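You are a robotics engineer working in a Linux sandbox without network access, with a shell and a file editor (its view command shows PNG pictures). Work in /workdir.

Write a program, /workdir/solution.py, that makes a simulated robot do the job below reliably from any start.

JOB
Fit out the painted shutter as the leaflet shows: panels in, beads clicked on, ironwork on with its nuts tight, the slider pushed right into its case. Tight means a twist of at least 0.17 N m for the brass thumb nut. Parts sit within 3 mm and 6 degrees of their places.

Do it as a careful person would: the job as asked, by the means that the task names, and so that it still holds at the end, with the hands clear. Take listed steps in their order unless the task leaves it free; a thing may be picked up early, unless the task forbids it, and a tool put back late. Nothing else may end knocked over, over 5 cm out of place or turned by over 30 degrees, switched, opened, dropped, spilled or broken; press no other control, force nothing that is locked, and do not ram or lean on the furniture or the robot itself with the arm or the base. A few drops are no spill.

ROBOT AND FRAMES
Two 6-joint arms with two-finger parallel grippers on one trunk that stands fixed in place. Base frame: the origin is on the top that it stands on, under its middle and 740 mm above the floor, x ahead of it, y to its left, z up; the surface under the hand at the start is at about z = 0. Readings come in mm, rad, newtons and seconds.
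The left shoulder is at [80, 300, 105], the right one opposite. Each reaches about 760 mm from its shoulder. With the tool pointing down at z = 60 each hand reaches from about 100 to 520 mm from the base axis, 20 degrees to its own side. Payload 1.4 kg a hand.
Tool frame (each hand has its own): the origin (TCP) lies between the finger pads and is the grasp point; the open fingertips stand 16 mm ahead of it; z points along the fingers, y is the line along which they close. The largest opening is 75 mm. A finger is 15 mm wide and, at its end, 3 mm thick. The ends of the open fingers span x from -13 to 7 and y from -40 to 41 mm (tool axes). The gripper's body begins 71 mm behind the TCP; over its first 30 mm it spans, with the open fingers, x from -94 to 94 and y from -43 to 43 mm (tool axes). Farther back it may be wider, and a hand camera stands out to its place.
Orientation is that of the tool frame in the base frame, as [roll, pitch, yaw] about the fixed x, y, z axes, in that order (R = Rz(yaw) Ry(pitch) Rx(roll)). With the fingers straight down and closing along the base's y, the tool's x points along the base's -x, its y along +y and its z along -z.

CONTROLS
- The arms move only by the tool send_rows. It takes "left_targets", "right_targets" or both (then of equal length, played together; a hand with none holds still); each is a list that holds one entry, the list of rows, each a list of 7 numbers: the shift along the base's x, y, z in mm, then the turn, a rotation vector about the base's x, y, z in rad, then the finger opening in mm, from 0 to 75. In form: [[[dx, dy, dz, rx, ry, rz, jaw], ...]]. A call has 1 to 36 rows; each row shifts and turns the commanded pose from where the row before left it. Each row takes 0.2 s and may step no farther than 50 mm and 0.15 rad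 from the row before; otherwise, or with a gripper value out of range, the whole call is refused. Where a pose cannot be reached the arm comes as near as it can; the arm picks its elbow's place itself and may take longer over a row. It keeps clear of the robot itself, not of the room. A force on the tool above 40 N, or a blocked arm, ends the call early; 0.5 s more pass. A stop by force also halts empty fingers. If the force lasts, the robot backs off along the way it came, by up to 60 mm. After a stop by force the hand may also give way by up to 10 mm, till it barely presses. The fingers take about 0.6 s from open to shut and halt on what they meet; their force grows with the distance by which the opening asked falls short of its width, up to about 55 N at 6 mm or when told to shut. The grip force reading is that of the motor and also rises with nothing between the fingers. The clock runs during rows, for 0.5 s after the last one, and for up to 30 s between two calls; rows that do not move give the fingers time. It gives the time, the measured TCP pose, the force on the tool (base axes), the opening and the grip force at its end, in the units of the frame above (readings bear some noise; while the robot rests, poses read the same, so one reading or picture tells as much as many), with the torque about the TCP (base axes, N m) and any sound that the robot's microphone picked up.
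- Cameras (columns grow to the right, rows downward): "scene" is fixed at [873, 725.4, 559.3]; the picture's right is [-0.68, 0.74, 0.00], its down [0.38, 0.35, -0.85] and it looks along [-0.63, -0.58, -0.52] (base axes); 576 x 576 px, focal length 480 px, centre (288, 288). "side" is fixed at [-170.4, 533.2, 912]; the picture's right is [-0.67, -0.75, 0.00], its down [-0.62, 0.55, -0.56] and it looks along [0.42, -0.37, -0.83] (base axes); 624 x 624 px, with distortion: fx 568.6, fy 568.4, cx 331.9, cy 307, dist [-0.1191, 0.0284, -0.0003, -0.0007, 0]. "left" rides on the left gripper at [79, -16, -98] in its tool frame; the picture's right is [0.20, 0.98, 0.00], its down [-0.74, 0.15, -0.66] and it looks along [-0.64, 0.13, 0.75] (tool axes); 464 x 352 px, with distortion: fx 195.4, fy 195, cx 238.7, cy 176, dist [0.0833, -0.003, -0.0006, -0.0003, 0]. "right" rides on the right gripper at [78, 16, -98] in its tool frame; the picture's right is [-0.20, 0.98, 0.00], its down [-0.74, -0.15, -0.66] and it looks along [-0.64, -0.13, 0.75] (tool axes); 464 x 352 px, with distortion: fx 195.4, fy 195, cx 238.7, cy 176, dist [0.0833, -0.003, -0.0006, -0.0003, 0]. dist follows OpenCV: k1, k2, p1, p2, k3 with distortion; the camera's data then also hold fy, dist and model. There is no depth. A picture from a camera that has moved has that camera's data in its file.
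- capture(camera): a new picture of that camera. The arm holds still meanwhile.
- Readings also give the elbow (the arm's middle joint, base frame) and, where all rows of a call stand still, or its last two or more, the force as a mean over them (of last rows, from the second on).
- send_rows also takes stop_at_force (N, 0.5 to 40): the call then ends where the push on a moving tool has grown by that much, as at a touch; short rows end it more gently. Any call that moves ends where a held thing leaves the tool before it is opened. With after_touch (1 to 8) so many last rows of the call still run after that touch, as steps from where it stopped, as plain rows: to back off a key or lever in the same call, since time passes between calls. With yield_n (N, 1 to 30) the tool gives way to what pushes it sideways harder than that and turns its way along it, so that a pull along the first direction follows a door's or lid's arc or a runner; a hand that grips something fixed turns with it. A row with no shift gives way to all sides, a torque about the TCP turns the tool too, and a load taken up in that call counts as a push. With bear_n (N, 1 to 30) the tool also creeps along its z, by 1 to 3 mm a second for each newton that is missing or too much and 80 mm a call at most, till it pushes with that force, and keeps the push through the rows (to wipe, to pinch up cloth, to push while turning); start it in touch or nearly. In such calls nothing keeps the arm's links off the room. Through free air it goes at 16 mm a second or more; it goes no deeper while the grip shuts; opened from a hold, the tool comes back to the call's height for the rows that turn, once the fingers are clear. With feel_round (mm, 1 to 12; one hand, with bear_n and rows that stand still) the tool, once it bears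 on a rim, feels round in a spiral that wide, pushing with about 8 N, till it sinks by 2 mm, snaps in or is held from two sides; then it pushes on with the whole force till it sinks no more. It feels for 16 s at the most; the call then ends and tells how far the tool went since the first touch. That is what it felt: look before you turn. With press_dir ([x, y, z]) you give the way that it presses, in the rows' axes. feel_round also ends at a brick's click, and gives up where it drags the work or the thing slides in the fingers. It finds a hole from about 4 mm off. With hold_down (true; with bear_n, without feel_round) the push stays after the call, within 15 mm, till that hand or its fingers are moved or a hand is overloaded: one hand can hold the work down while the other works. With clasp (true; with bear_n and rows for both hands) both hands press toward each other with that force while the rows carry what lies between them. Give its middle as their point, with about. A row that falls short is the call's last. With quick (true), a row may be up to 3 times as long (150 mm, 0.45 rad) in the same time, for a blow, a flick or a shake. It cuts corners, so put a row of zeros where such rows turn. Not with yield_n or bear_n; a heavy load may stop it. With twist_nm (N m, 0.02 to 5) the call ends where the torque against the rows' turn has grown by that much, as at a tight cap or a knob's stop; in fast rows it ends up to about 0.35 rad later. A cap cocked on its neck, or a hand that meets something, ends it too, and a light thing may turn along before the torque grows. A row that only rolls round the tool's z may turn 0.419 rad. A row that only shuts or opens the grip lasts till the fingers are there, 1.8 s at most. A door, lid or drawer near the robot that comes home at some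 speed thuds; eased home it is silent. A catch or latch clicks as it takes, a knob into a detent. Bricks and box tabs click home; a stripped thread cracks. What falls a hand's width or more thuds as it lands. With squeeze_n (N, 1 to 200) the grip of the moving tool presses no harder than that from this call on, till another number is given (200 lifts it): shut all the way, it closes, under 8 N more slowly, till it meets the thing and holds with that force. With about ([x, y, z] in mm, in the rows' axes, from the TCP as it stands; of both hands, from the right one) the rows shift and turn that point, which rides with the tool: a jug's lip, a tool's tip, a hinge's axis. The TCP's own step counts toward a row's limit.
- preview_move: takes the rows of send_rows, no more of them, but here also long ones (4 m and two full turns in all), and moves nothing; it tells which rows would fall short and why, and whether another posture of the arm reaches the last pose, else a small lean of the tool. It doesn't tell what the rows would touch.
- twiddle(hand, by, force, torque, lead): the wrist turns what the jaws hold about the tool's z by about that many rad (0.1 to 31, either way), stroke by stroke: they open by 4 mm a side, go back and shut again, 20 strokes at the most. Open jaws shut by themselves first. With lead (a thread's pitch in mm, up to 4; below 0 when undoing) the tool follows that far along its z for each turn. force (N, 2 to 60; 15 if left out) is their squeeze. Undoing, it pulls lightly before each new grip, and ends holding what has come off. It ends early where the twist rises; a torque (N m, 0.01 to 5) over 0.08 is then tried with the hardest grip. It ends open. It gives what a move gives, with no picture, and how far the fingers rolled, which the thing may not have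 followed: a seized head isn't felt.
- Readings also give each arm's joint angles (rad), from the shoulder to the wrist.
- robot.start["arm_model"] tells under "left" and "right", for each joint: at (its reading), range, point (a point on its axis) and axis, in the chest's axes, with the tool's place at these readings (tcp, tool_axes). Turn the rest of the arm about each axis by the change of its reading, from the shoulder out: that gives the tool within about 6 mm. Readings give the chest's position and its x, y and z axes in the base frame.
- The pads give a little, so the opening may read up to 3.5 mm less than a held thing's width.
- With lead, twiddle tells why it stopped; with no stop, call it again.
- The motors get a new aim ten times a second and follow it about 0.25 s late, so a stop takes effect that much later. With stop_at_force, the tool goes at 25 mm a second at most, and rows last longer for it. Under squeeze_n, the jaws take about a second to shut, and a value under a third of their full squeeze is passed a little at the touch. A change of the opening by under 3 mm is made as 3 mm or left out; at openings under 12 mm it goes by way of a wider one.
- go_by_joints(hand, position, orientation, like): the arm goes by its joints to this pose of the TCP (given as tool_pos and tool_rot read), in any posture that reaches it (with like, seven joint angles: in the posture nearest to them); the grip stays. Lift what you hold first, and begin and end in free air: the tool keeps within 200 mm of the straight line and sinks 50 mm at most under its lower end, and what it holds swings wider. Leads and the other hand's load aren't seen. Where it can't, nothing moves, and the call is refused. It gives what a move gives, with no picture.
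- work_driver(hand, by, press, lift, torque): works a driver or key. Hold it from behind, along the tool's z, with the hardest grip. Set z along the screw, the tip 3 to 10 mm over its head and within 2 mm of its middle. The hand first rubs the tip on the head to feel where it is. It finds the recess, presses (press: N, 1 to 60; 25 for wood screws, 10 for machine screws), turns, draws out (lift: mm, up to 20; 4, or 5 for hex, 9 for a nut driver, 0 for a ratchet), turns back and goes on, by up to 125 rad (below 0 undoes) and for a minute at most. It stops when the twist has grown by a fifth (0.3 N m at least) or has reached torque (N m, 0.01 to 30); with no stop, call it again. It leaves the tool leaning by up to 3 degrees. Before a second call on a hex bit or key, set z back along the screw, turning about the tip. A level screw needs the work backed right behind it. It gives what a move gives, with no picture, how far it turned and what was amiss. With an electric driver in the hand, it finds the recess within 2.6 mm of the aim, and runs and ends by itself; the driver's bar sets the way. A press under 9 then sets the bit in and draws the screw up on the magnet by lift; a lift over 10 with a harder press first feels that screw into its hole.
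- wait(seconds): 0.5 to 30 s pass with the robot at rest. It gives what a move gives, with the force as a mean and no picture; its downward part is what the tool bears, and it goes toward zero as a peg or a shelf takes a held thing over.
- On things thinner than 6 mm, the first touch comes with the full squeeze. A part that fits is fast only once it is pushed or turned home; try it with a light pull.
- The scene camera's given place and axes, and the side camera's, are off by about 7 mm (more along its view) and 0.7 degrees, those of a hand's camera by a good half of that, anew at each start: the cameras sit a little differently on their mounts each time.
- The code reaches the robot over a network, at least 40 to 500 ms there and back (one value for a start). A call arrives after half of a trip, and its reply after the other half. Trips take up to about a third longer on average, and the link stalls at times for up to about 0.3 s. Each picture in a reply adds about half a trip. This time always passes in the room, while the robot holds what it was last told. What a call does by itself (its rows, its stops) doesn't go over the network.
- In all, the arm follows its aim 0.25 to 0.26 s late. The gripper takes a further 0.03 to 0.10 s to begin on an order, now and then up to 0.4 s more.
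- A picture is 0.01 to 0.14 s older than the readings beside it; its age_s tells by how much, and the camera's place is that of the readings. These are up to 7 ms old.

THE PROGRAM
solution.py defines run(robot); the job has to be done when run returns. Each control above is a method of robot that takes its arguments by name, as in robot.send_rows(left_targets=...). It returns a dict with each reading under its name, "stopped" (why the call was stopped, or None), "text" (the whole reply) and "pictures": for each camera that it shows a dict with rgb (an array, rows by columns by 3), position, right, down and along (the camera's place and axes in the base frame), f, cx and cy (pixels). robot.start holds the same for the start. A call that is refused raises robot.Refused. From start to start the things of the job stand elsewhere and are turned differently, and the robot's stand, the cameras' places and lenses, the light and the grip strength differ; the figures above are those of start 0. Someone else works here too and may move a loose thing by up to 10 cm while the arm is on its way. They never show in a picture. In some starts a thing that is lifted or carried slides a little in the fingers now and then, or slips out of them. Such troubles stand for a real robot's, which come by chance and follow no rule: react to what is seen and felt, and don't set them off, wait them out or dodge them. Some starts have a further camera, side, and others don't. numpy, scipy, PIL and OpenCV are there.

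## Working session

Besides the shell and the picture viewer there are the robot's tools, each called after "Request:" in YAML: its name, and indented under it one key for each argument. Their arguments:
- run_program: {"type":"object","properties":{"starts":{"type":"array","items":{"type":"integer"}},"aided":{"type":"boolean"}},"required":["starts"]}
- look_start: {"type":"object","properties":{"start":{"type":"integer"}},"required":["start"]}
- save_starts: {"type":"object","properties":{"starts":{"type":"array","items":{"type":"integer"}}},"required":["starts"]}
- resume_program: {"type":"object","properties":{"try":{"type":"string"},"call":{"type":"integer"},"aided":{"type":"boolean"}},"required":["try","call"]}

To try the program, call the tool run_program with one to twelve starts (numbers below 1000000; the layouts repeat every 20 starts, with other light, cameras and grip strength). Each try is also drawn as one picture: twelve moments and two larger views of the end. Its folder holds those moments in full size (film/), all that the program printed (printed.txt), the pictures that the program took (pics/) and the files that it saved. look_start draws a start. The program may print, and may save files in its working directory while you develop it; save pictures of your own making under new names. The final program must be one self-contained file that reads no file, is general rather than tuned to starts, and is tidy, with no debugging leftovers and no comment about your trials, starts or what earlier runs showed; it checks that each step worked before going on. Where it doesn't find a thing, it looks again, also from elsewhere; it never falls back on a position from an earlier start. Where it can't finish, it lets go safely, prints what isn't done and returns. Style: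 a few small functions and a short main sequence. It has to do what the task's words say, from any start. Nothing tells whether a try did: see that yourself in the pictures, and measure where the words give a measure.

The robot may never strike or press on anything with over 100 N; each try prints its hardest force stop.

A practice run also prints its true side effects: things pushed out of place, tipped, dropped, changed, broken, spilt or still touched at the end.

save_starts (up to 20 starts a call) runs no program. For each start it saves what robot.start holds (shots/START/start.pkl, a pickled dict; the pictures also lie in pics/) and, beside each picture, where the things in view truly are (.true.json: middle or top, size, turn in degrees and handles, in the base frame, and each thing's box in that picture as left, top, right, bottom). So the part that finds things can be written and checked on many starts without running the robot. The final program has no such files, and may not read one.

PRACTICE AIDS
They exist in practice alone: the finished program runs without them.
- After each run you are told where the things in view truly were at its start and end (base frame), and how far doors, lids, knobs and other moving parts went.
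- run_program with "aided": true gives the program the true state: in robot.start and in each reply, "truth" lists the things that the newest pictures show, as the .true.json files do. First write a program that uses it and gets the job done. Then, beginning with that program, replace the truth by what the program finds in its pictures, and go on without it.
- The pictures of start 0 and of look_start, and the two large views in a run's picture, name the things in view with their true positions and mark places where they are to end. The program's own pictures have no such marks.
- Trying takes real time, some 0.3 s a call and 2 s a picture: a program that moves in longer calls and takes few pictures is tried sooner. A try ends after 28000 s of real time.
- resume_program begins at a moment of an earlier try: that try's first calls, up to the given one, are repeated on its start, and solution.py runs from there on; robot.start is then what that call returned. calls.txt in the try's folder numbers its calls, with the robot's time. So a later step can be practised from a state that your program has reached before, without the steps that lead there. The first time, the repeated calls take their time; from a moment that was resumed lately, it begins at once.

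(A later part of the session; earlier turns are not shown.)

View /workdir/v/side.png

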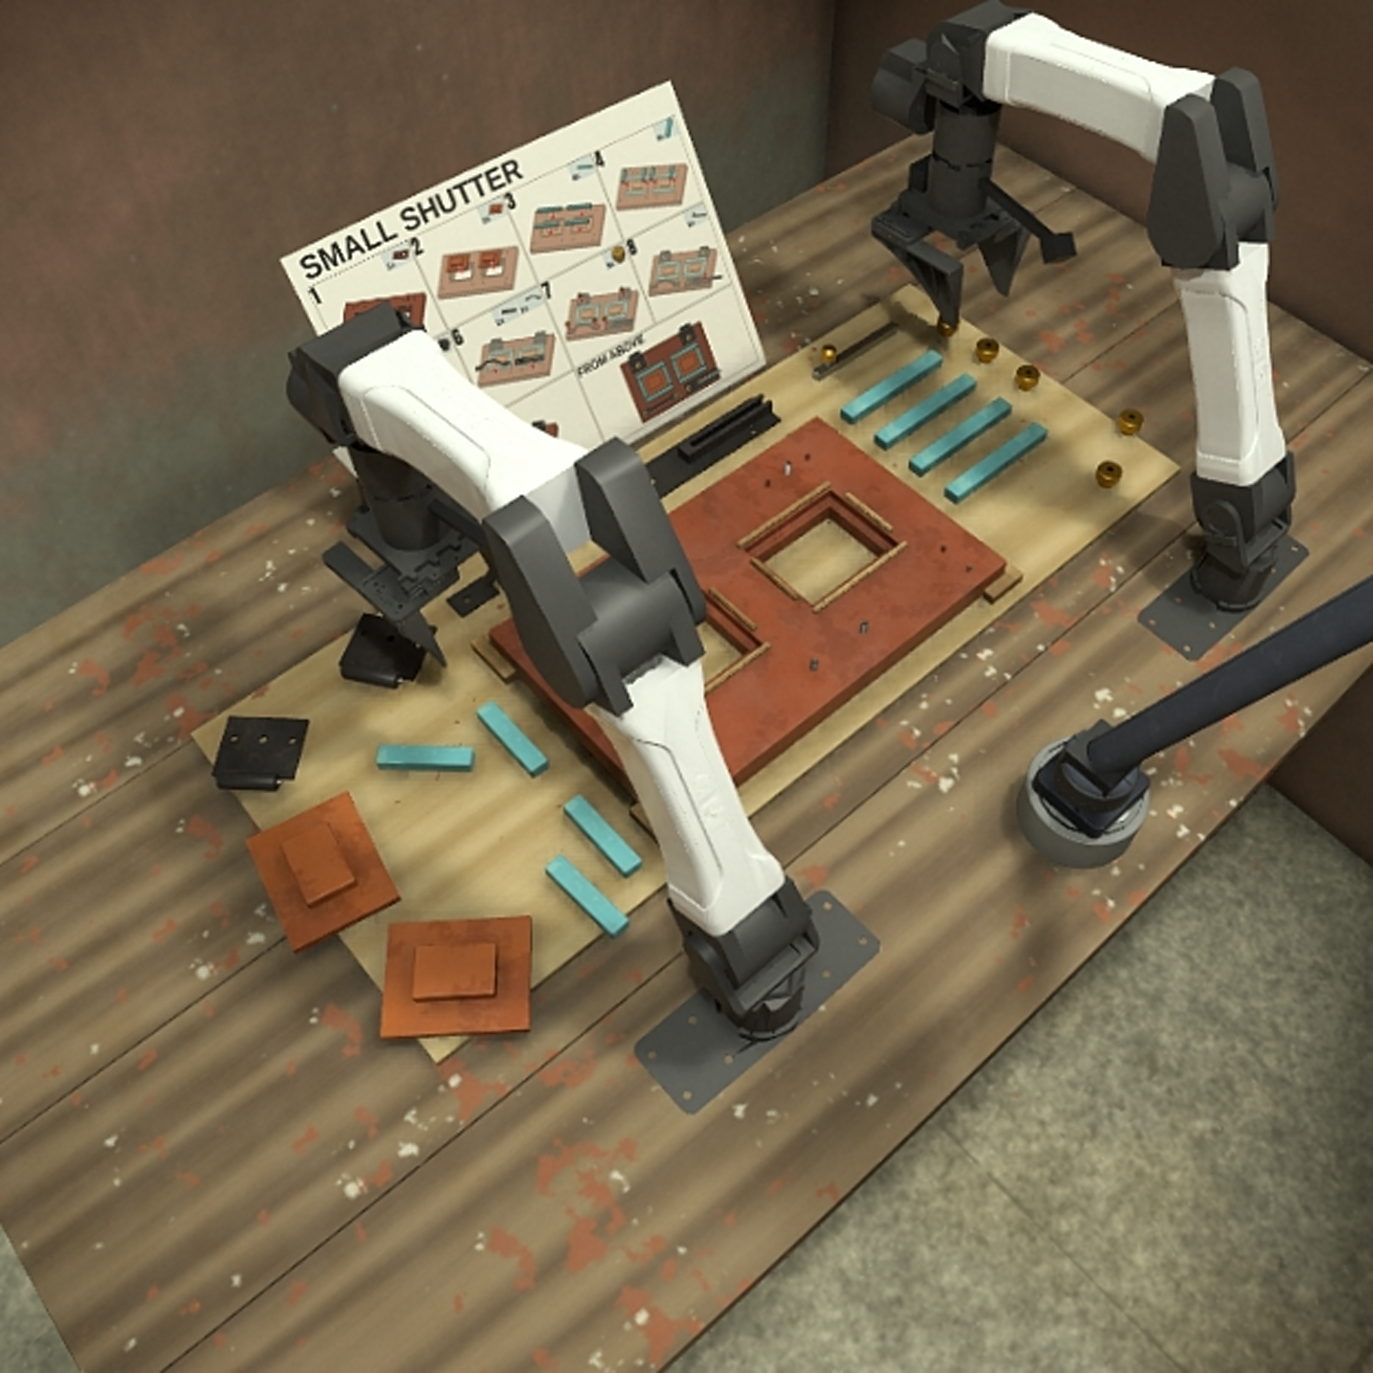

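View /workdir/v/scene.png

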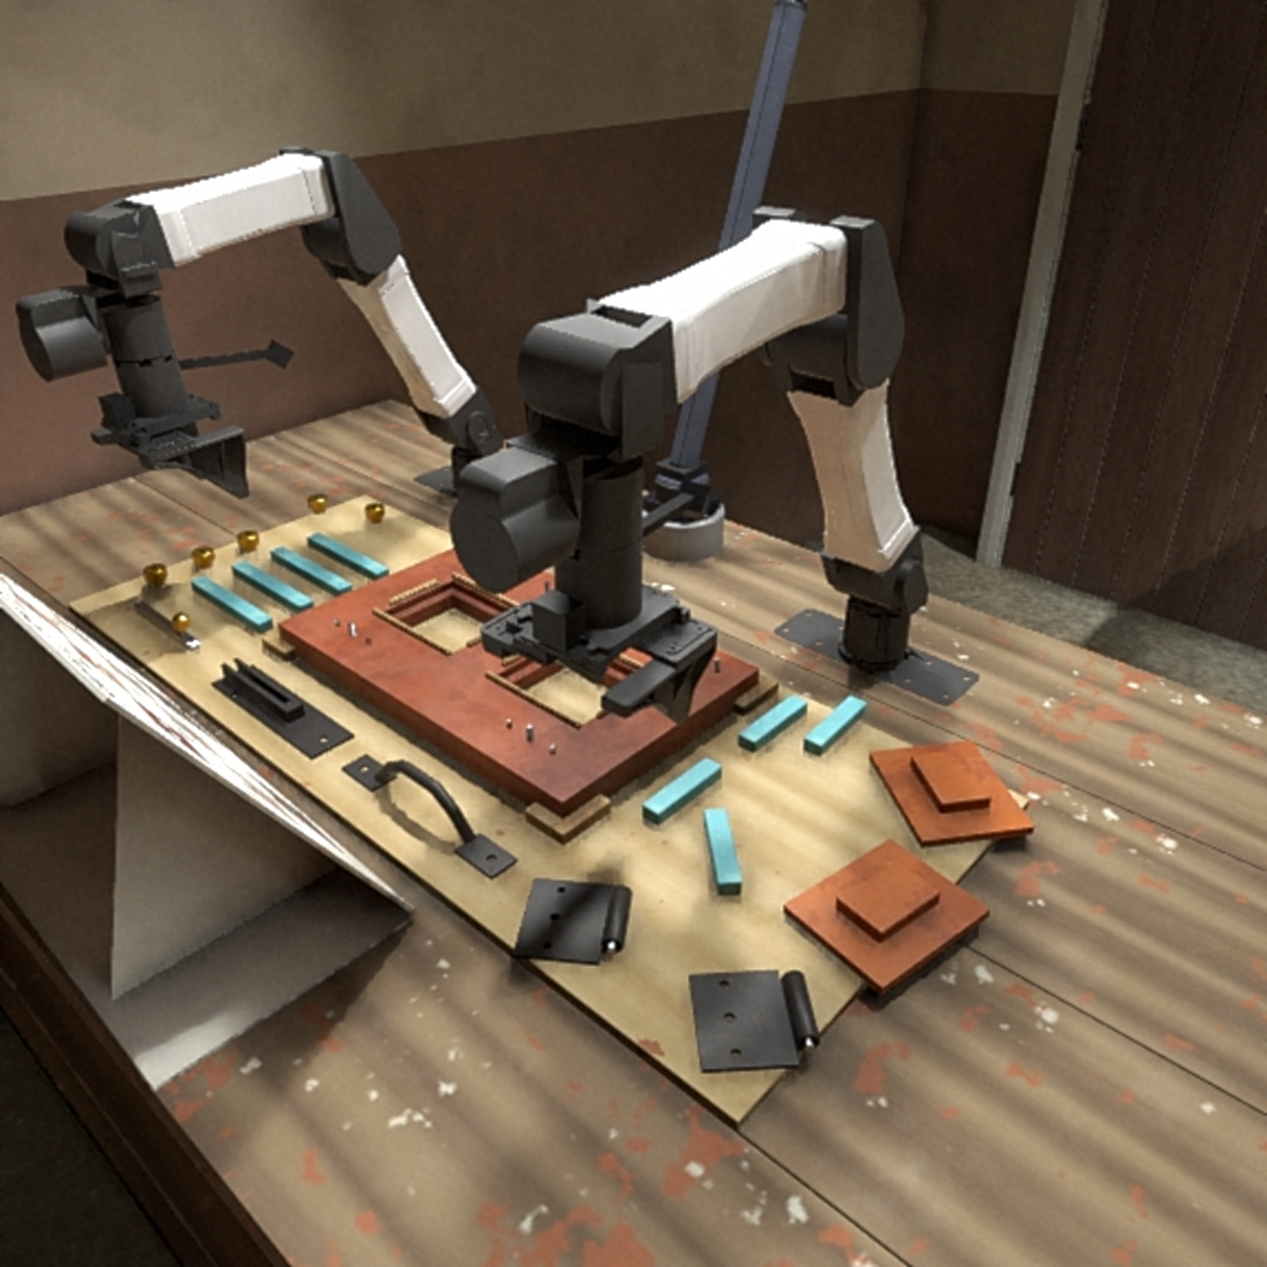

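```bash
cd /workdir; python3 -c "
import pickle,cv2,numpy as np,json
ims=[]
for i in range(20):
    s=pickle.load(open(f'shots/{i}/start.pkl','rb'))
    im=cv2.resize(s['pictures']['side']['rgb'][:,:,::-1],(624,624))
    cv2.putText(im,str(i),(10,30),0,1,(0,255,255),2)
    ims.append(im)
for k in range(0,20,6):
    g=ims[k:k+6]
    while len(g)<6: g.append(ims[0]*0)
    cv2.imwrite(f'v/m{k}.png',np.vstack([np.hstack(g[:3]),np.hstack(g[3:])]))
import glob
for i in range(20):
    th={}
    for f in glob.glob(f'shots/{i}/pics/*.true.json'):
        for t in json.load(open(f))['things']:
            th[(t['name'],tuple(t['centre']))]=t
    print(i)
    import collections
    d=collections.defaultdict(list)
    for (n,c),t in sorted(th.items()): d[(n,tuple(t['size']))].append((int(c[0]),int(c[1]),int(t['foot_top_z'][0]),int(t['yaw'])))
    if i<6:
      for k,v in d.items(): print('  ',k,v)
    else: print('  ',[(k[0][:14],k[1],len(v)) for k,v in d.items()])
"
```

```text
0
   ('black bow handle', (190.0, 26.0, 44.0)) [(512, 170, 9, -90)]
   ('black shutter hinge', (72.0, 74.0, 16.0)) [(495, 479, 9, 46), (512, 339, 9, 35)]
   ('black tower bolt case', (168.0, 44.0, 18.0)) [(512, -39, 9, -90)]
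   ('brass thumb nut', (24.0, 24.0, 20.0)) [(215, -307, 9, 72)]
   ('long teal bead strip', (138.0, 18.0, 14.0)) [(302, -240, 9, -90), (350, -240, 9, -90), (398, -240, 9, -90), (446, -240, 9, -90)]
   ('orange shutter panel', (110.0, 90.0, 22.0)) [(219, 464, 9, -128), (364, 495, 9, 170)]
   ('short teal bead strip', (18.0, 80.0, 14.0)) [(206, 350, 9, -86), (239, 308, 9, -90), (361, 308, 9, -90), (394, 374, 9, -43)]
   ('tower bolt slider', (125.0, 16.0, 34.0)) [(512, -252, 9, -90)]
1
   ('black bow handle', (190.0, 26.0, 44.0)) [(479, 127, 9, -89)]
   ('black shutter hinge', (72.0, 74.0, 16.0)) [(475, 443, 9, -69), (482, 302, 9, -90)]
   ('black tower bolt case', (168.0, 44.0, 18.0)) [(512, -89, 9, -90)]
   ('brass thumb nut', (24.0, 24.0, 20.0)) [(233, -347, 9, -36)]
   ('long teal bead strip', (138.0, 18.0, 14.0)) [(302, -290, 9, -90), (350, -290, 9, -90), (398, -290, 9, -90), (446, -290, 9, -90)]
   ('orange shutter panel', (110.0, 90.0, 22.0)) [(239, 397, 9, -90), (361, 397, 9, -90)]
   ('short teal bead strip', (18.0, 80.0, 14.0)) [(126, 217, 0, 2), (239, 305, 9, -90), (361, 258, 9, -90), (361, 305, 9, -90)]
   ('tower bolt slider', (125.0, 16.0, 34.0)) [(512, -302, 9, -90)]
2
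   ('black bow handle', (190.0, 26.0, 44.0)) [(501, 170, 9, 99)]
   ('black shutter hinge', (72.0, 74.0, 16.0)) [(476, 370, 9, 118), (490, 493, 9, -97)]
   ('black tower bolt case', (168.0, 44.0, 18.0)) [(512, -39, 9, -90)]
   ('brass thumb nut', (24.0, 24.0, 20.0)) [(247, -307, 9, -143)]
   ('long teal bead strip', (138.0, 18.0, 14.0)) [(302, -240, 9, -90), (350, -240, 9, -90), (398, -240, 9, -90), (446, -240, 9, -90)]
   ('orange shutter panel', (110.0, 90.0, 22.0)) [(239, 447, 9, -90), (361, 447, 9, -90)]
   ('short teal bead strip', (18.0, 80.0, 14.0)) [(164, 187, 0, -153), (219, 331, 9, 17), (350, 306, 9, 83), (361, 355, 9, -90)]
   ('tower bolt slider', (125.0, 16.0, 34.0)) [(504, -242, 9, 69)]
3
   ('black bow handle', (190.0, 26.0, 44.0)) [(512, 220, 9, -90)]
   ('black shutter hinge', (72.0, 74.0, 16.0)) [(482, 402, 9, -90), (522, 512, 9, 76)]
   ('black tower bolt case', (168.0, 44.0, 18.0)) [(506, -73, 9, -85)]
   ('brass thumb nut', (24.0, 24.0, 20.0)) [(219, -271, 9, -87)]
   ('long teal bead strip', (138.0, 18.0, 14.0)) [(302, -190, 9, -90), (350, -190, 9, -90), (398, -190, 9, -90), (446, -190, 9, -90)]
   ('orange shutter panel', (110.0, 90.0, 22.0)) [(241, 449, 9, -7), (361, 497, 9, -90)]
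   ('short teal bead strip', (18.0, 80.0, 14.0)) [(156, 298, 0, -29), (239, 358, 9, -90), (361, 358, 9, -90), (437, 560, 9, 14)]
   ('tower bolt slider', (125.0, 16.0, 34.0)) [(510, -262, 9, -87)]
4
   ('black bow handle', (190.0, 26.0, 44.0)) [(512, 70, 9, -90)]
   ('black shutter hinge', (72.0, 74.0, 16.0)) [(482, 252, 9, -90), (482, 360, 9, -90)]
   ('black tower bolt case', (168.0, 44.0, 18.0)) [(512, -139, 9, -90)]
   ('brass thumb nut', (24.0, 24.0, 20.0)) [(240, -398, 9, -56)]
   ('long teal bead strip', (138.0, 18.0, 14.0)) [(302, -340, 9, -90), (350, -340, 9, -90), (398, -340, 9, -90), (446, -340, 9, -90)]
   ('orange shutter panel', (110.0, 90.0, 22.0)) [(232, 390, 9, 81), (361, 347, 9, -90)]
   ('short teal bead strip', (18.0, 80.0, 14.0)) [(239, 208, 9, -90), (239, 255, 9, -90), (361, 208, 9, -90), (361, 255, 9, -90)]
   ('tower bolt slider', (125.0, 16.0, 34.0)) [(512, -352, 9, -90)]
5
   ('black bow handle', (190.0, 26.0, 44.0)) [(512, -130, 9, -90)]
   ('black shutter hinge', (72.0, 74.0, 16.0)) [(482, 52, 9, -90), (494, 147, 9, 81)]
   ('black tower bolt case', (168.0, 44.0, 18.0)) [(512, -339, 9, -90)]
   ('brass thumb nut', (24.0, 24.0, 20.0)) [(248, -612, 9, -41)]
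   ('long teal bead strip', (138.0, 18.0, 14.0)) [(302, -540, 9, -90), (350, -540, 9, -90), (398, -540, 9, -90), (446, -540, 9, -90)]
   ('orange shutter panel', (110.0, 90.0, 22.0)) [(222, 189, 9, 86), (354, 164, 9, -6)]
   ('short teal bead strip', (18.0, 80.0, 14.0)) [(167, -50, 0, 13), (239, 55, 9, -90), (261, 87, 9, -91), (361, 55, 9, -90)]
   ('tower bolt slider', (125.0, 16.0, 34.0)) [(512, -552, 9, -90)]
6
   [('black bow hand', (190.0, 26.0, 44.0), 1), ('black shutter ', (72.0, 74.0, 16.0), 2), ('black tower bo', (168.0, 44.0, 18.0), 1), ('brass thumb nu', (24.0, 24.0, 20.0), 1), ('long teal bead', (138.0, 18.0, 14.0), 4), ('orange shutter', (110.0, 90.0, 22.0), 2), ('short teal bea', (18.0, 80.0, 14.0), 4), ('tower bolt sli', (125.0, 16.0, 34.0), 1)]
7
   [('black bow hand', (190.0, 26.0, 44.0), 1), ('black shutter ', (72.0, 74.0, 16.0), 2), ('black tower bo', (168.0, 44.0, 18.0), 1), ('brass thumb nu', (24.0, 24.0, 20.0), 1), ('long teal bead', (138.0, 18.0, 14.0), 4), ('orange shutter', (110.0, 90.0, 22.0), 2), ('short teal bea', (18.0, 80.0, 14.0), 4), ('tower bolt sli', (125.0, 16.0, 34.0), 1)]
8
   [('black bow hand', (190.0, 26.0, 44.0), 1), ('black shutter ', (72.0, 74.0, 16.0), 2), ('black tower bo', (168.0, 44.0, 18.0), 1), ('brass thumb nu', (24.0, 24.0, 20.0), 1), ('long teal bead', (138.0, 18.0, 14.0), 4), ('orange shutter', (110.0, 90.0, 22.0), 2), ('short teal bea', (18.0, 80.0, 14.0), 4), ('tower bolt sli', (125.0, 16.0, 34.0), 1)]
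9
   [('black bow hand', (190.0, 26.0, 44.0), 1), ('black shutter ', (72.0, 74.0, 16.0), 2), ('black tower bo', (168.0, 44.0, 18.0), 1), ('brass thumb nu', (24.0, 24.0, 20.0), 1), ('long teal bead', (138.0, 18.0, 14.0), 4), ('orange shutter', (110.0, 90.0, 22.0), 2), ('short teal bea', (18.0, 80.0, 14.0), 4), ('tower bolt sli', (125.0, 16.0, 34.0), 1)]
10
   [('black bow hand', (190.0, 26.0, 44.0), 1), ('black shutter ', (72.0, 74.0, 16.0), 2), ('black tower bo', (168.0, 44.0, 18.0), 1), ('brass thumb nu', (24.0, 24.0, 20.0), 1), ('long teal bead', (138.0, 18.0, 14.0), 4), ('orange shutter', (110.0, 90.0, 22.0), 2), ('short teal bea', (18.0, 80.0, 14.0), 4), ('tower bolt sli', (125.0, 16.0, 34.0), 1)]
11
   [('black bow hand', (190.0, 26.0, 44.0), 1), ('black shutter ', (72.0, 74.0, 16.0), 2), ('black tower bo', (168.0, 44.0, 18.0), 1), ('brass thumb nu', (24.0, 24.0, 20.0), 1), ('long teal bead', (138.0, 18.0, 14.0), 4), ('orange shutter', (110.0, 90.0, 22.0), 2), ('short teal bea', (18.0, 80.0, 14.0), 4), ('tower bolt sli', (125.0, 16.0, 34.0), 1)]
12
   [('black bow hand', (190.0, 26.0, 44.0), 1), ('black shutter ', (72.0, 74.0, 16.0), 2), ('black tower bo', (168.0, 44.0, 18.0), 1), ('brass thumb nu', (24.0, 24.0, 20.0), 1), ('long teal bead', (138.0, 18.0, 14.0), 4), ('orange shutter', (110.0, 90.0, 22.0), 2), ('short teal bea', (18.0, 80.0, 14.0), 4), ('tower bolt sli', (125.0, 16.0, 34.0), 1)]
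13
   [('black bow hand', (190.0, 26.0, 44.0), 1), ('black shutter ', (72.0, 74.0, 16.0), 2), ('black tower bo', (168.0, 44.0, 18.0), 1), ('brass thumb nu', (24.0, 24.0, 20.0), 1), ('long teal bead', (138.0, 18.0, 14.0), 4), ('orange shutter', (110.0, 90.0, 22.0), 2), ('short teal bea', (18.0, 80.0, 14.0), 4), ('tower bolt sli', (125.0, 16.0, 34.0), 1)]
14
   [('black bow hand', (190.0, 26.0, 44.0), 1), ('black shutter ', (72.0, 74.0, 16.0), 2), ('black tower bo', (168.0, 44.0, 18.0), 1), ('brass thumb nu', (24.0, 24.0, 20.0), 1), ('long teal bead', (138.0, 18.0, 14.0), 4), ('orange shutter', (110.0, 90.0, 22.0), 2), ('short teal bea', (18.0, 80.0, 14.0), 4), ('tower bolt sli', (125.0, 16.0, 34.0), 1)]
15
   [('black bow hand', (190.0, 26.0, 44.0), 1), ('black shutter ', (72.0, 74.0, 16.0), 2), ('black tower bo', (168.0, 44.0, 18.0), 1), ('brass thumb nu', (24.0, 24.0, 20.0), 1), ('long teal bead', (138.0, 18.0, 14.0), 4), ('orange shutter', (110.0, 90.0, 22.0), 2), ('short teal bea', (18.0, 80.0, 14.0), 4), ('tower bolt sli', (125.0, 16.0, 34.0), 1)]
16
   [('black bow hand', (190.0, 26.0, 44.0), 1), ('black shutter ', (72.0, 74.0, 16.0), 2), ('black tower bo', (168.0, 44.0, 18.0), 1), ('brass thumb nu', (24.0, 24.0, 20.0), 1), ('long teal bead', (138.0, 18.0, 14.0), 4), ('orange shutter', (110.0, 90.0, 22.0), 2), ('short teal bea', (18.0, 80.0, 14.0), 4), ('tower bolt sli', (125.0, 16.0, 34.0), 1)]
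17
   [('black bow hand', (190.0, 26.0, 44.0), 1), ('black shutter ', (72.0, 74.0, 16.0), 2), ('black tower bo', (168.0, 44.0, 18.0), 1), ('brass thumb nu', (24.0, 24.0, 20.0), 1), ('long teal bead', (138.0, 18.0, 14.0), 4), ('orange shutter', (110.0, 90.0, 22.0), 2), ('short teal bea', (18.0, 80.0, 14.0), 4), ('tower bolt sli', (125.0, 16.0, 34.0), 1)]
18
   [('black bow hand', (190.0, 26.0, 44.0), 1), ('black shutter ', (72.0, 74.0, 16.0), 2), ('black tower bo', (168.0, 44.0, 18.0), 1), ('brass thumb nu', (24.0, 24.0, 20.0), 1), ('long teal bead', (138.0, 18.0, 14.0), 4), ('orange shutter', (110.0, 90.0, 22.0), 2), ('short teal bea', (18.0, 80.0, 14.0), 4), ('tower bolt sli', (125.0, 16.0, 34.0), 1)]
19
   [('black bow hand', (190.0, 26.0, 44.0), 1), ('black shutter ', (72.0, 74.0, 16.0), 2), ('black tower bo', (168.0, 44.0, 18.0), 1), ('brass thumb nu', (24.0, 24.0, 20.0), 1), ('long teal bead', (138.0, 18.0, 14.0), 4), ('orange shutter', (110.0, 90.0, 22.0), 2), ('short teal bea', (18.0, 80.0, 14.0), 4), ('tower bolt sli', (125.0, 16.0, 34.0), 1)]
```

View /workdir/v/m0.png

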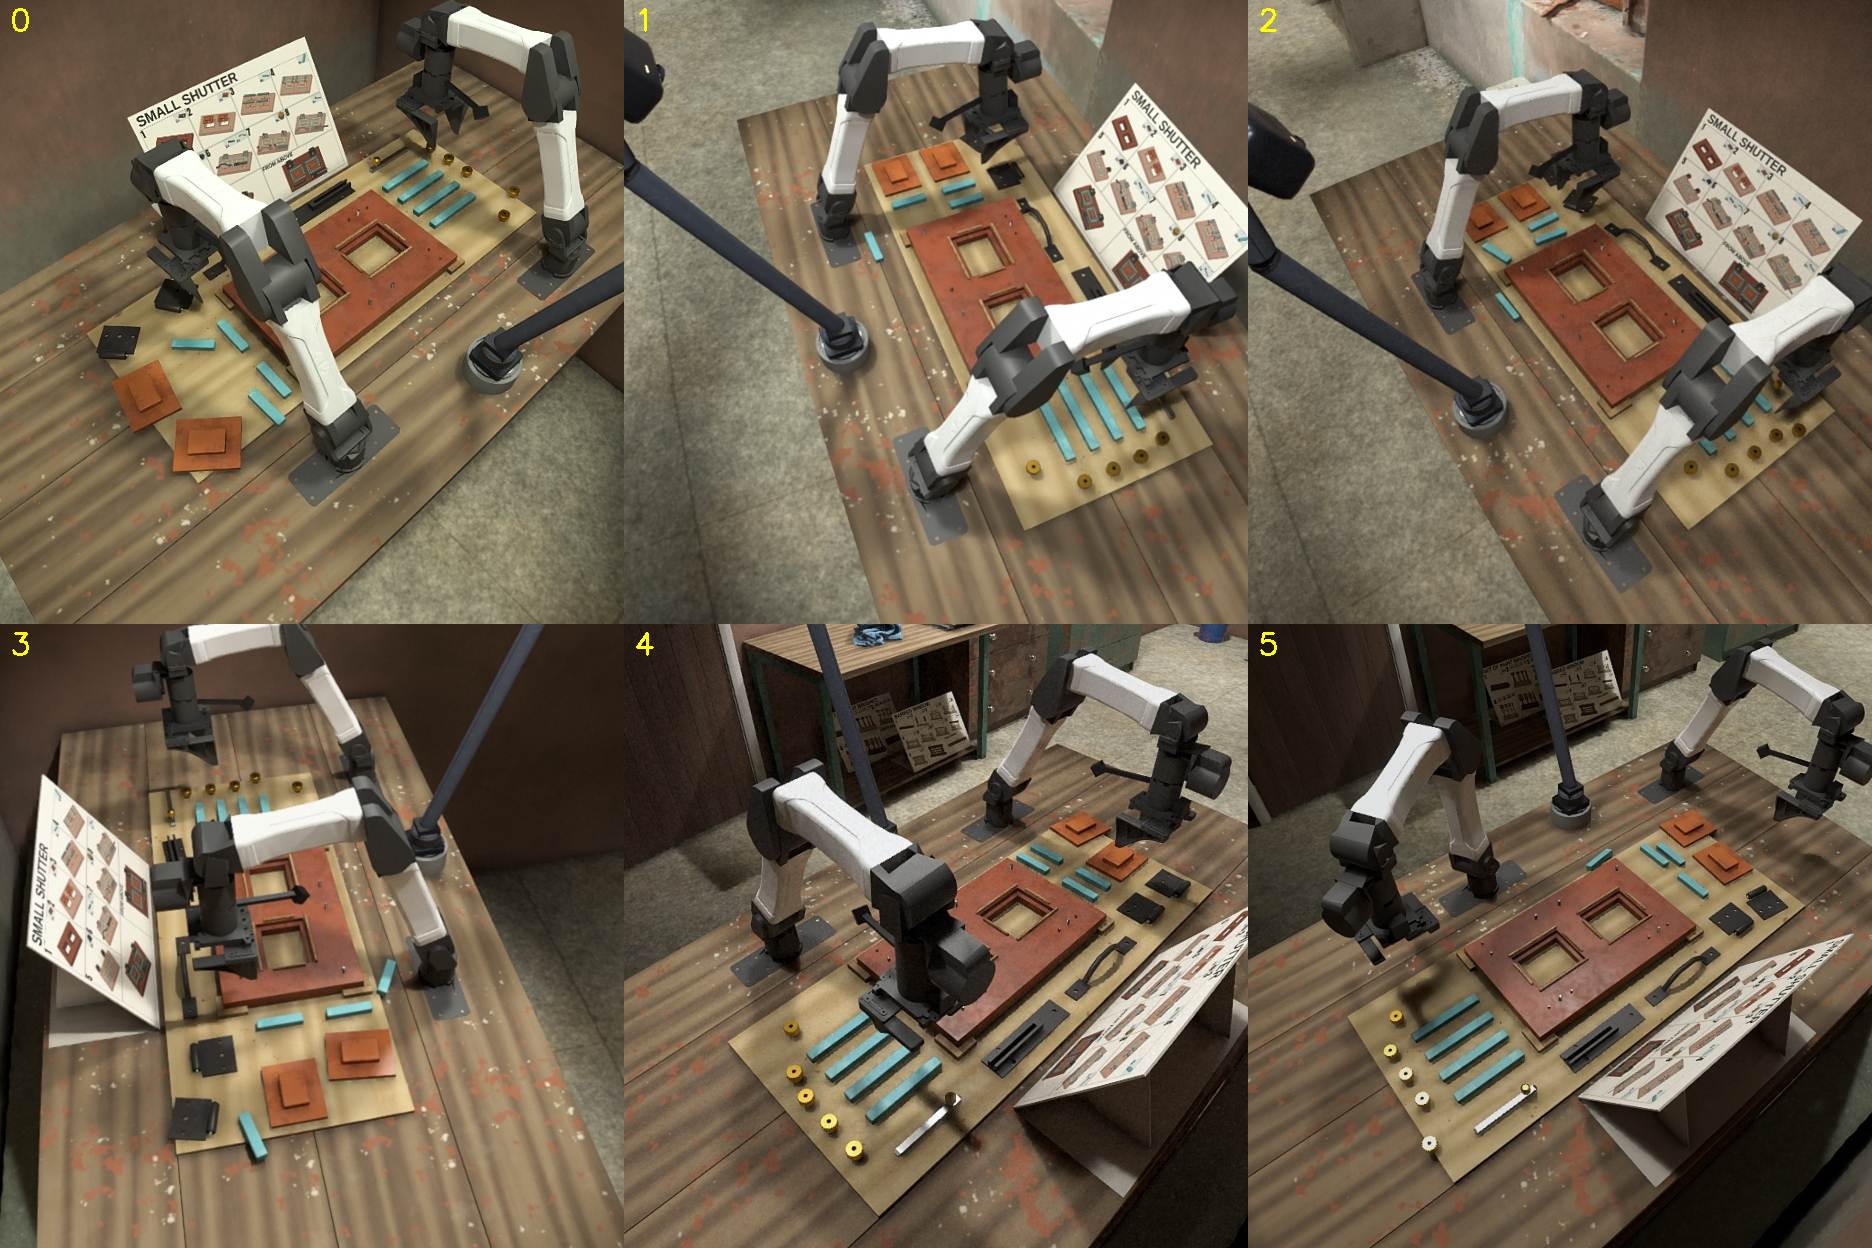

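```bash
cd /workdir; cat > lay.py <<'E'
import glob,json,collections,numpy as np,cv2
def truth(i):
    th={}
    for f in glob.glob(f'shots/{i}/pics/*.true.json'):
        for t in json.load(open(f))['things']:
            th[(t['name'],tuple(t['centre']))]=t
    return list(th.values())
if __name__=='__main__':
  tiles=[]
  for i in range(20):
    T=truth(i)
    S=0.34
    im=np.full((240,520,3),255,np.uint8)
    P=lambda x,y:(int(260-y*S),int(220-x*S))
    for y in (300,-300):
        cv2.circle(im,P(60,y),5,(0,0,0),-1); cv2.circle(im,P(60,y),int(500*S),(200,200,200),1)
    for t in T:
        c=np.array(t['centre'][:2]);a=np.radians(t['yaw']);R=np.array([[np.cos(a),-np.sin(a)],[np.sin(a),np.cos(a)]])
        q=[c+R@(np.array(t['size'][:2])*k/2) for k in np.array([[1,1],[1,-1],[-1,-1],[-1,1]])]
        col={'ora':(0,120,255),'bla':(0,0,0),'lon':(200,200,0),'sho':(200,200,0),'tow':(120,120,120),'bra':(0,200,200)}[t['name'][:3]]
        cv2.polylines(im,[np.array([P(*p) for p in q])],True,col,1)
    cv2.putText(im,str(i),(5,20),0,.7,(0,0,255),2);cv2.rectangle(im,(0,0),(519,239),(0,0,0))
    tiles.append(im)
    print(i,[(int(t['centre'][0]),int(t['centre'][1]),int(t['yaw'])) for t in T if t['name'][:3] in('lon','bra','tow')], [t['tilt'] for t in T if t['tilt']])
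  cv2.imwrite('v/lay.png',np.vstack([np.hstack(tiles[k:k+4]) for k in range(0,20,4)]))
E
python3 lay.py
```

```text
0 [(512, -252, -90), (302, -240, -90), (350, -240, -90), (398, -240, -90), (446, -240, -90), (215, -307, 72)] []
1 [(512, -302, -90), (302, -290, -90), (350, -290, -90), (398, -290, -90), (446, -290, -90), (233, -347, -36)] []
2 [(504, -242, 69), (302, -240, -90), (350, -240, -90), (398, -240, -90), (446, -240, -90), (247, -307, -143)] [90]
3 [(510, -262, -87), (302, -190, -90), (350, -190, -90), (398, -190, -90), (446, -190, -90), (219, -271, -87)] [11]
4 [(512, -352, -90), (302, -340, -90), (350, -340, -90), (398, -340, -90), (446, -340, -90), (240, -398, -56)] []
5 [(512, -552, -90), (302, -540, -90), (350, -540, -90), (398, -540, -90), (446, -540, -90), (248, -612, -41)] [21]
6 [(512, -252, -90), (302, -240, -90), (350, -240, -90), (398, -240, -90), (446, -240, -90), (257, -327, -2)] []
7 [(512, -302, -90), (302, -290, -90), (350, -290, -90), (398, -290, -90), (446, -290, -90), (253, -367, 82)] []
8 [(496, -153, 94), (302, -190, -90), (350, -190, -90), (398, -190, -90), (446, -190, -90), (231, -319, 16)] []
9 [(512, -252, -90), (302, -240, -90), (350, -240, -90), (398, -240, -90), (446, -240, -90), (210, -331, 176)] []
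10 [(512, -352, -90), (302, -340, -90), (350, -340, -90), (398, -340, -90), (446, -340, -90), (216, -440, 58)] [7]
11 [(436, -173, -91), (252, -140, -90), (300, -140, -90), (348, -140, -90), (396, -140, -90), (181, -235, 159)] []
12 [(511, -318, -103), (302, -340, -90), (350, -340, -90), (398, -340, -90), (446, -340, -90), (227, -448, 141)] []
13 [(512, -352, -90), (302, -340, -90), (350, -340, -90), (398, -340, -90), (446, -340, -90), (230, -401, -178)] []
14 [(512, -252, -90), (302, -240, -90), (350, -240, -90), (398, -240, -90), (446, -240, -90), (235, -299, 133)] []
15 [(462, -202, -90), (252, -190, -90), (300, -190, -90), (348, -190, -90), (396, -190, -90), (174, -252, -166)] []
16 [(512, -302, -90), (302, -290, -90), (350, -290, -90), (398, -290, -90), (446, -290, -90), (245, -421, -80)] [5, 10]
17 [(512, -552, -90), (302, -540, -90), (350, -540, -90), (398, -540, -90), (446, -540, -90), (238, -663, -151)] [6, 7]
18 [(512, -202, -90), (302, -190, -90), (350, -190, -90), (398, -190, -90), (446, -190, -90), (264, -241, -175)] []
19 [(512, -252, -90), (302, -240, -90), (350, -240, -90), (398, -240, -90), (446, -240, -90), (233, -331, 96)] [90]
```

View /workdir/v/lay.png

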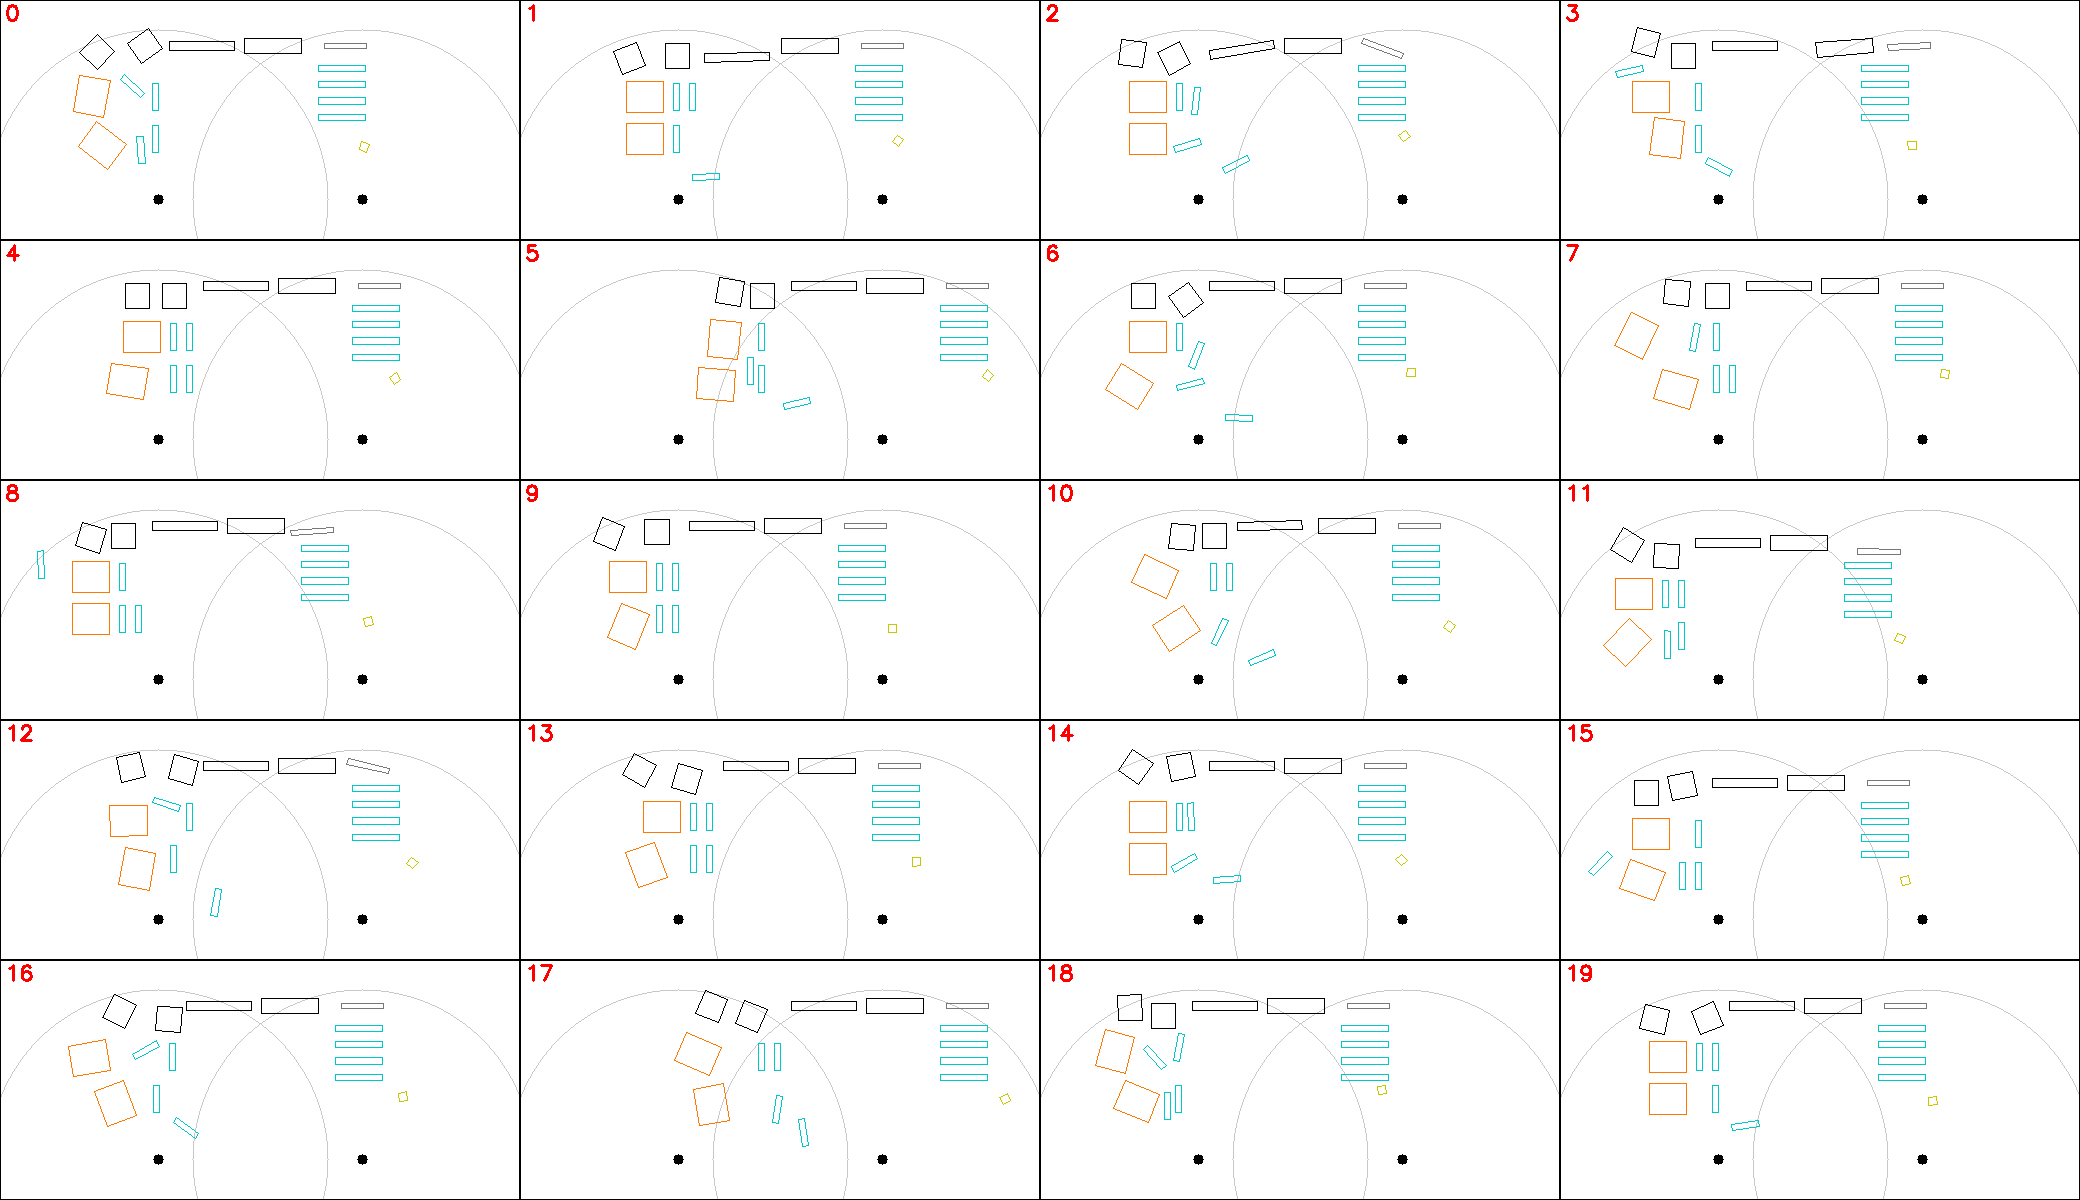

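View /workdir/v/m6.png

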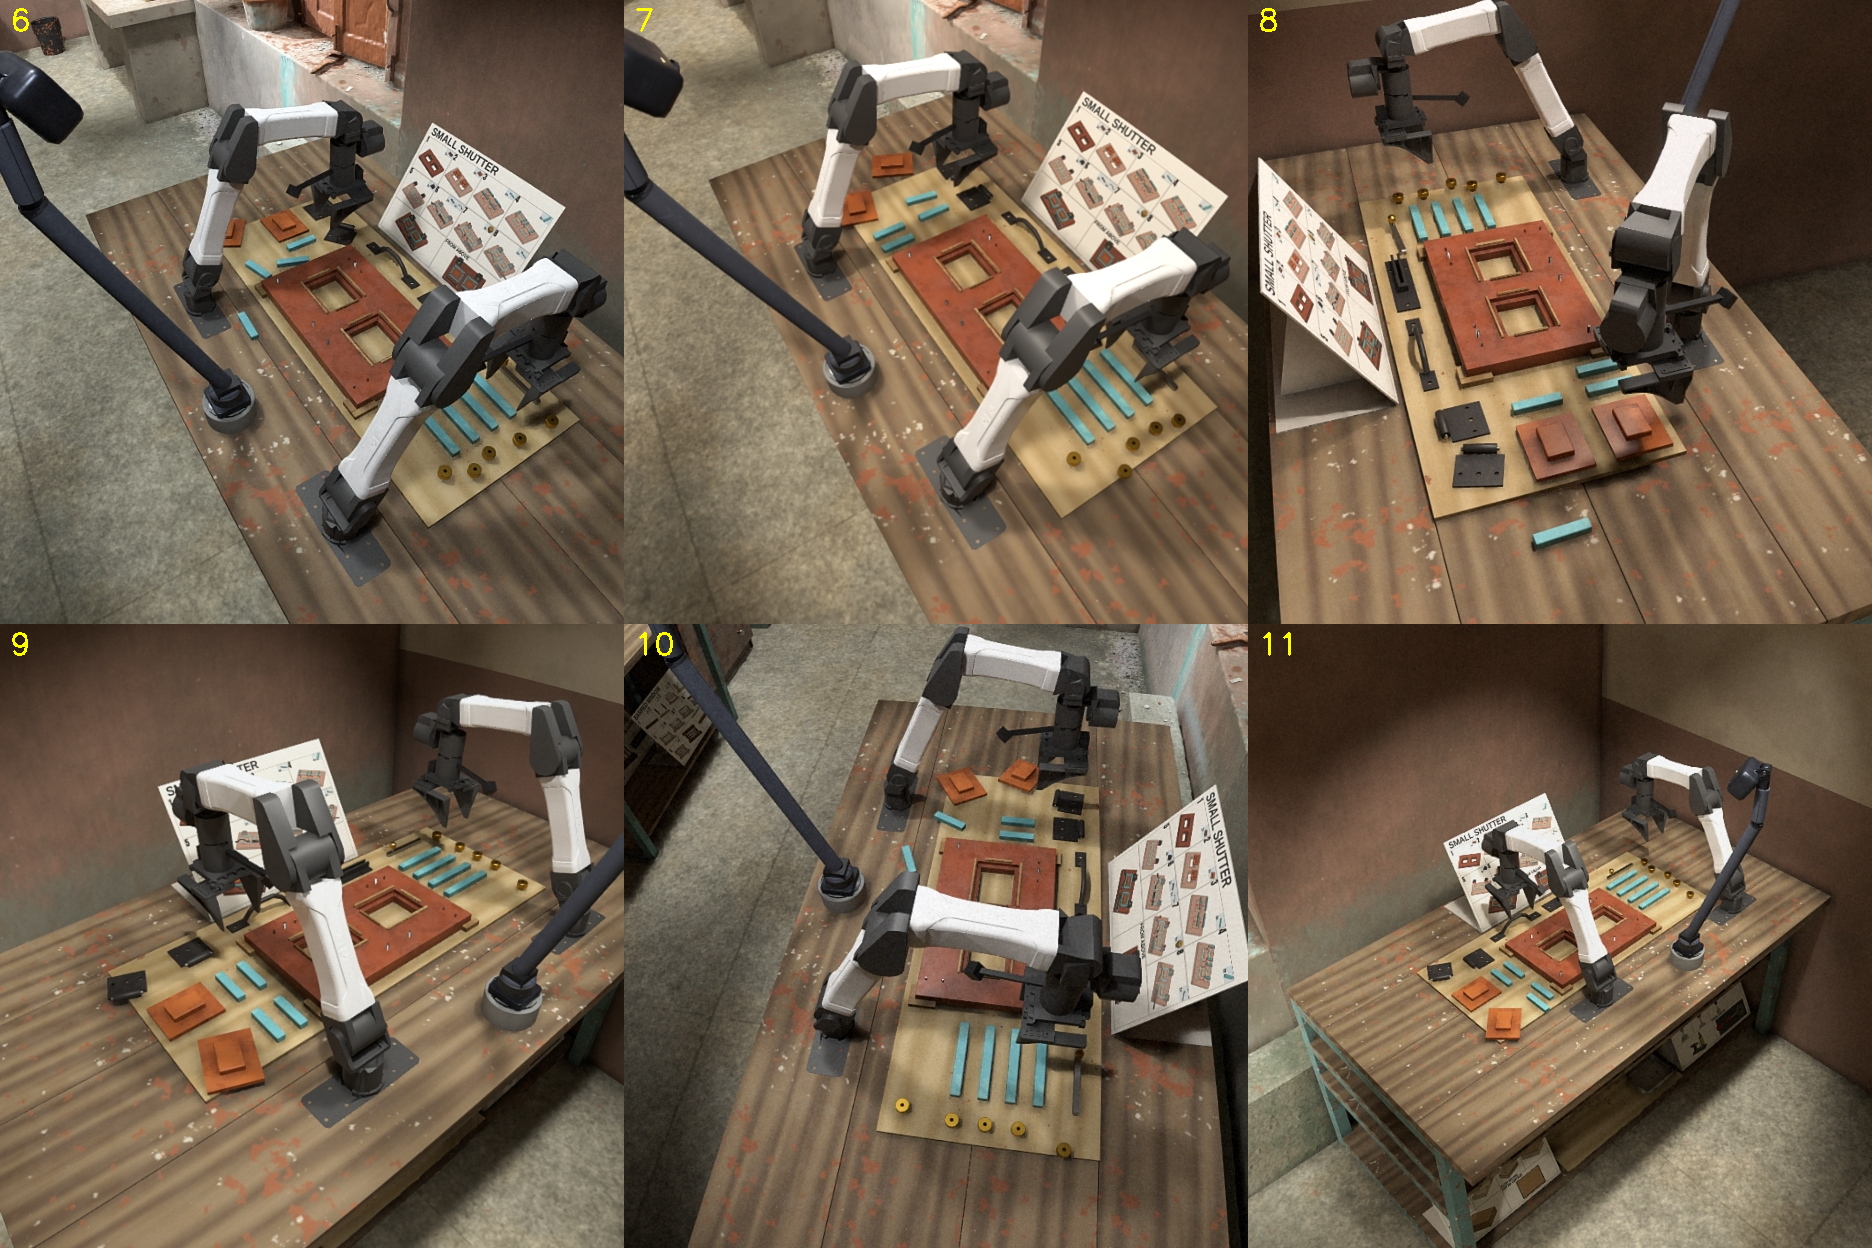

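```bash
cd /workdir; python3 -c "
from lay import *
import pickle
for i in range(20):
    for t in truth(i):
        if t['tilt']: print(i,t)
print(set(k for i in range(20) for t in truth(i) for k in t))
ims=[]
for i in range(20):
    s=pickle.load(open(f'shots/{i}/start.pkl','rb'))
    im=cv2.resize(s['pictures']['scene']['rgb'][:,:,::-1],(384,384),interpolation=cv2.INTER_AREA)
    cv2.putText(im,str(i),(10,30),0,1,(0,255,255),2)
    ims.append(im)
cv2.imwrite('v/sc.png',np.vstack([np.hstack(ims[k:k+5]) for k in range(0,20,5)]))
"
```

```text
2 {'name': 'short teal bead strip', 'centre': [164.0, 187.0, 9.0], 'size': [18.0, 80.0, 14.0], 'yaw': -153.0, 'tilt': 90, 'foot_top_z': [0.0, 18.0]}
3 {'name': 'short teal bead strip', 'centre': [156.0, 298.0, 12.0], 'size': [18.0, 80.0, 14.0], 'yaw': -29.0, 'tilt': 11, 'foot_top_z': [0.0, 24.0]}
5 {'name': 'short teal bead strip', 'centre': [167.0, -50.0, 13.0], 'size': [18.0, 80.0, 14.0], 'yaw': 13.0, 'tilt': 21, 'foot_top_z': [0.0, 25.0]}
10 {'name': 'orange shutter panel', 'centre': [363.0, 426.0, 19.0], 'size': [110.0, 90.0, 22.0], 'yaw': 66.0, 'tilt': 7, 'foot_top_z': [0.0, 38.0], 'box': [296, -10, 448, 146]}
16 {'name': 'orange shutter panel', 'centre': [358.0, 502.0, 17.0], 'size': [110.0, 90.0, 22.0], 'yaw': -80.0, 'tilt': 5, 'foot_top_z': [0.0, 33.0], 'box': [371, 41, 486, 144]}
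16 {'name': 'short teal bead strip', 'centre': [154.0, 218.0, 12.0], 'size': [18.0, 80.0, 14.0], 'yaw': 144.0, 'tilt': 10, 'foot_top_z': [0.0, 24.0]}
17 {'name': 'orange shutter panel', 'centre': [370.0, 241.0, 17.0], 'size': [110.0, 90.0, 22.0], 'yaw': -113.0, 'tilt': 6, 'foot_top_z': [0.0, 35.0], 'box': [89, -7, 261, 139]}
17 {'name': 'short teal bead strip', 'centre': [140.0, -69.0, 12.0], 'size': [18.0, 80.0, 14.0], 'yaw': -81.0, 'tilt': 7, 'foot_top_z': [0.0, 24.0]}
19 {'name': 'short teal bead strip', 'centre': [160.0, 220.0, 9.0], 'size': [18.0, 80.0, 14.0], 'yaw': 7.0, 'tilt': 90, 'foot_top_z': [0.0, 18.0]}
{'yaw', 'foot_top_z', 'box', 'size', 'centre', 'tilt', 'name'}
```

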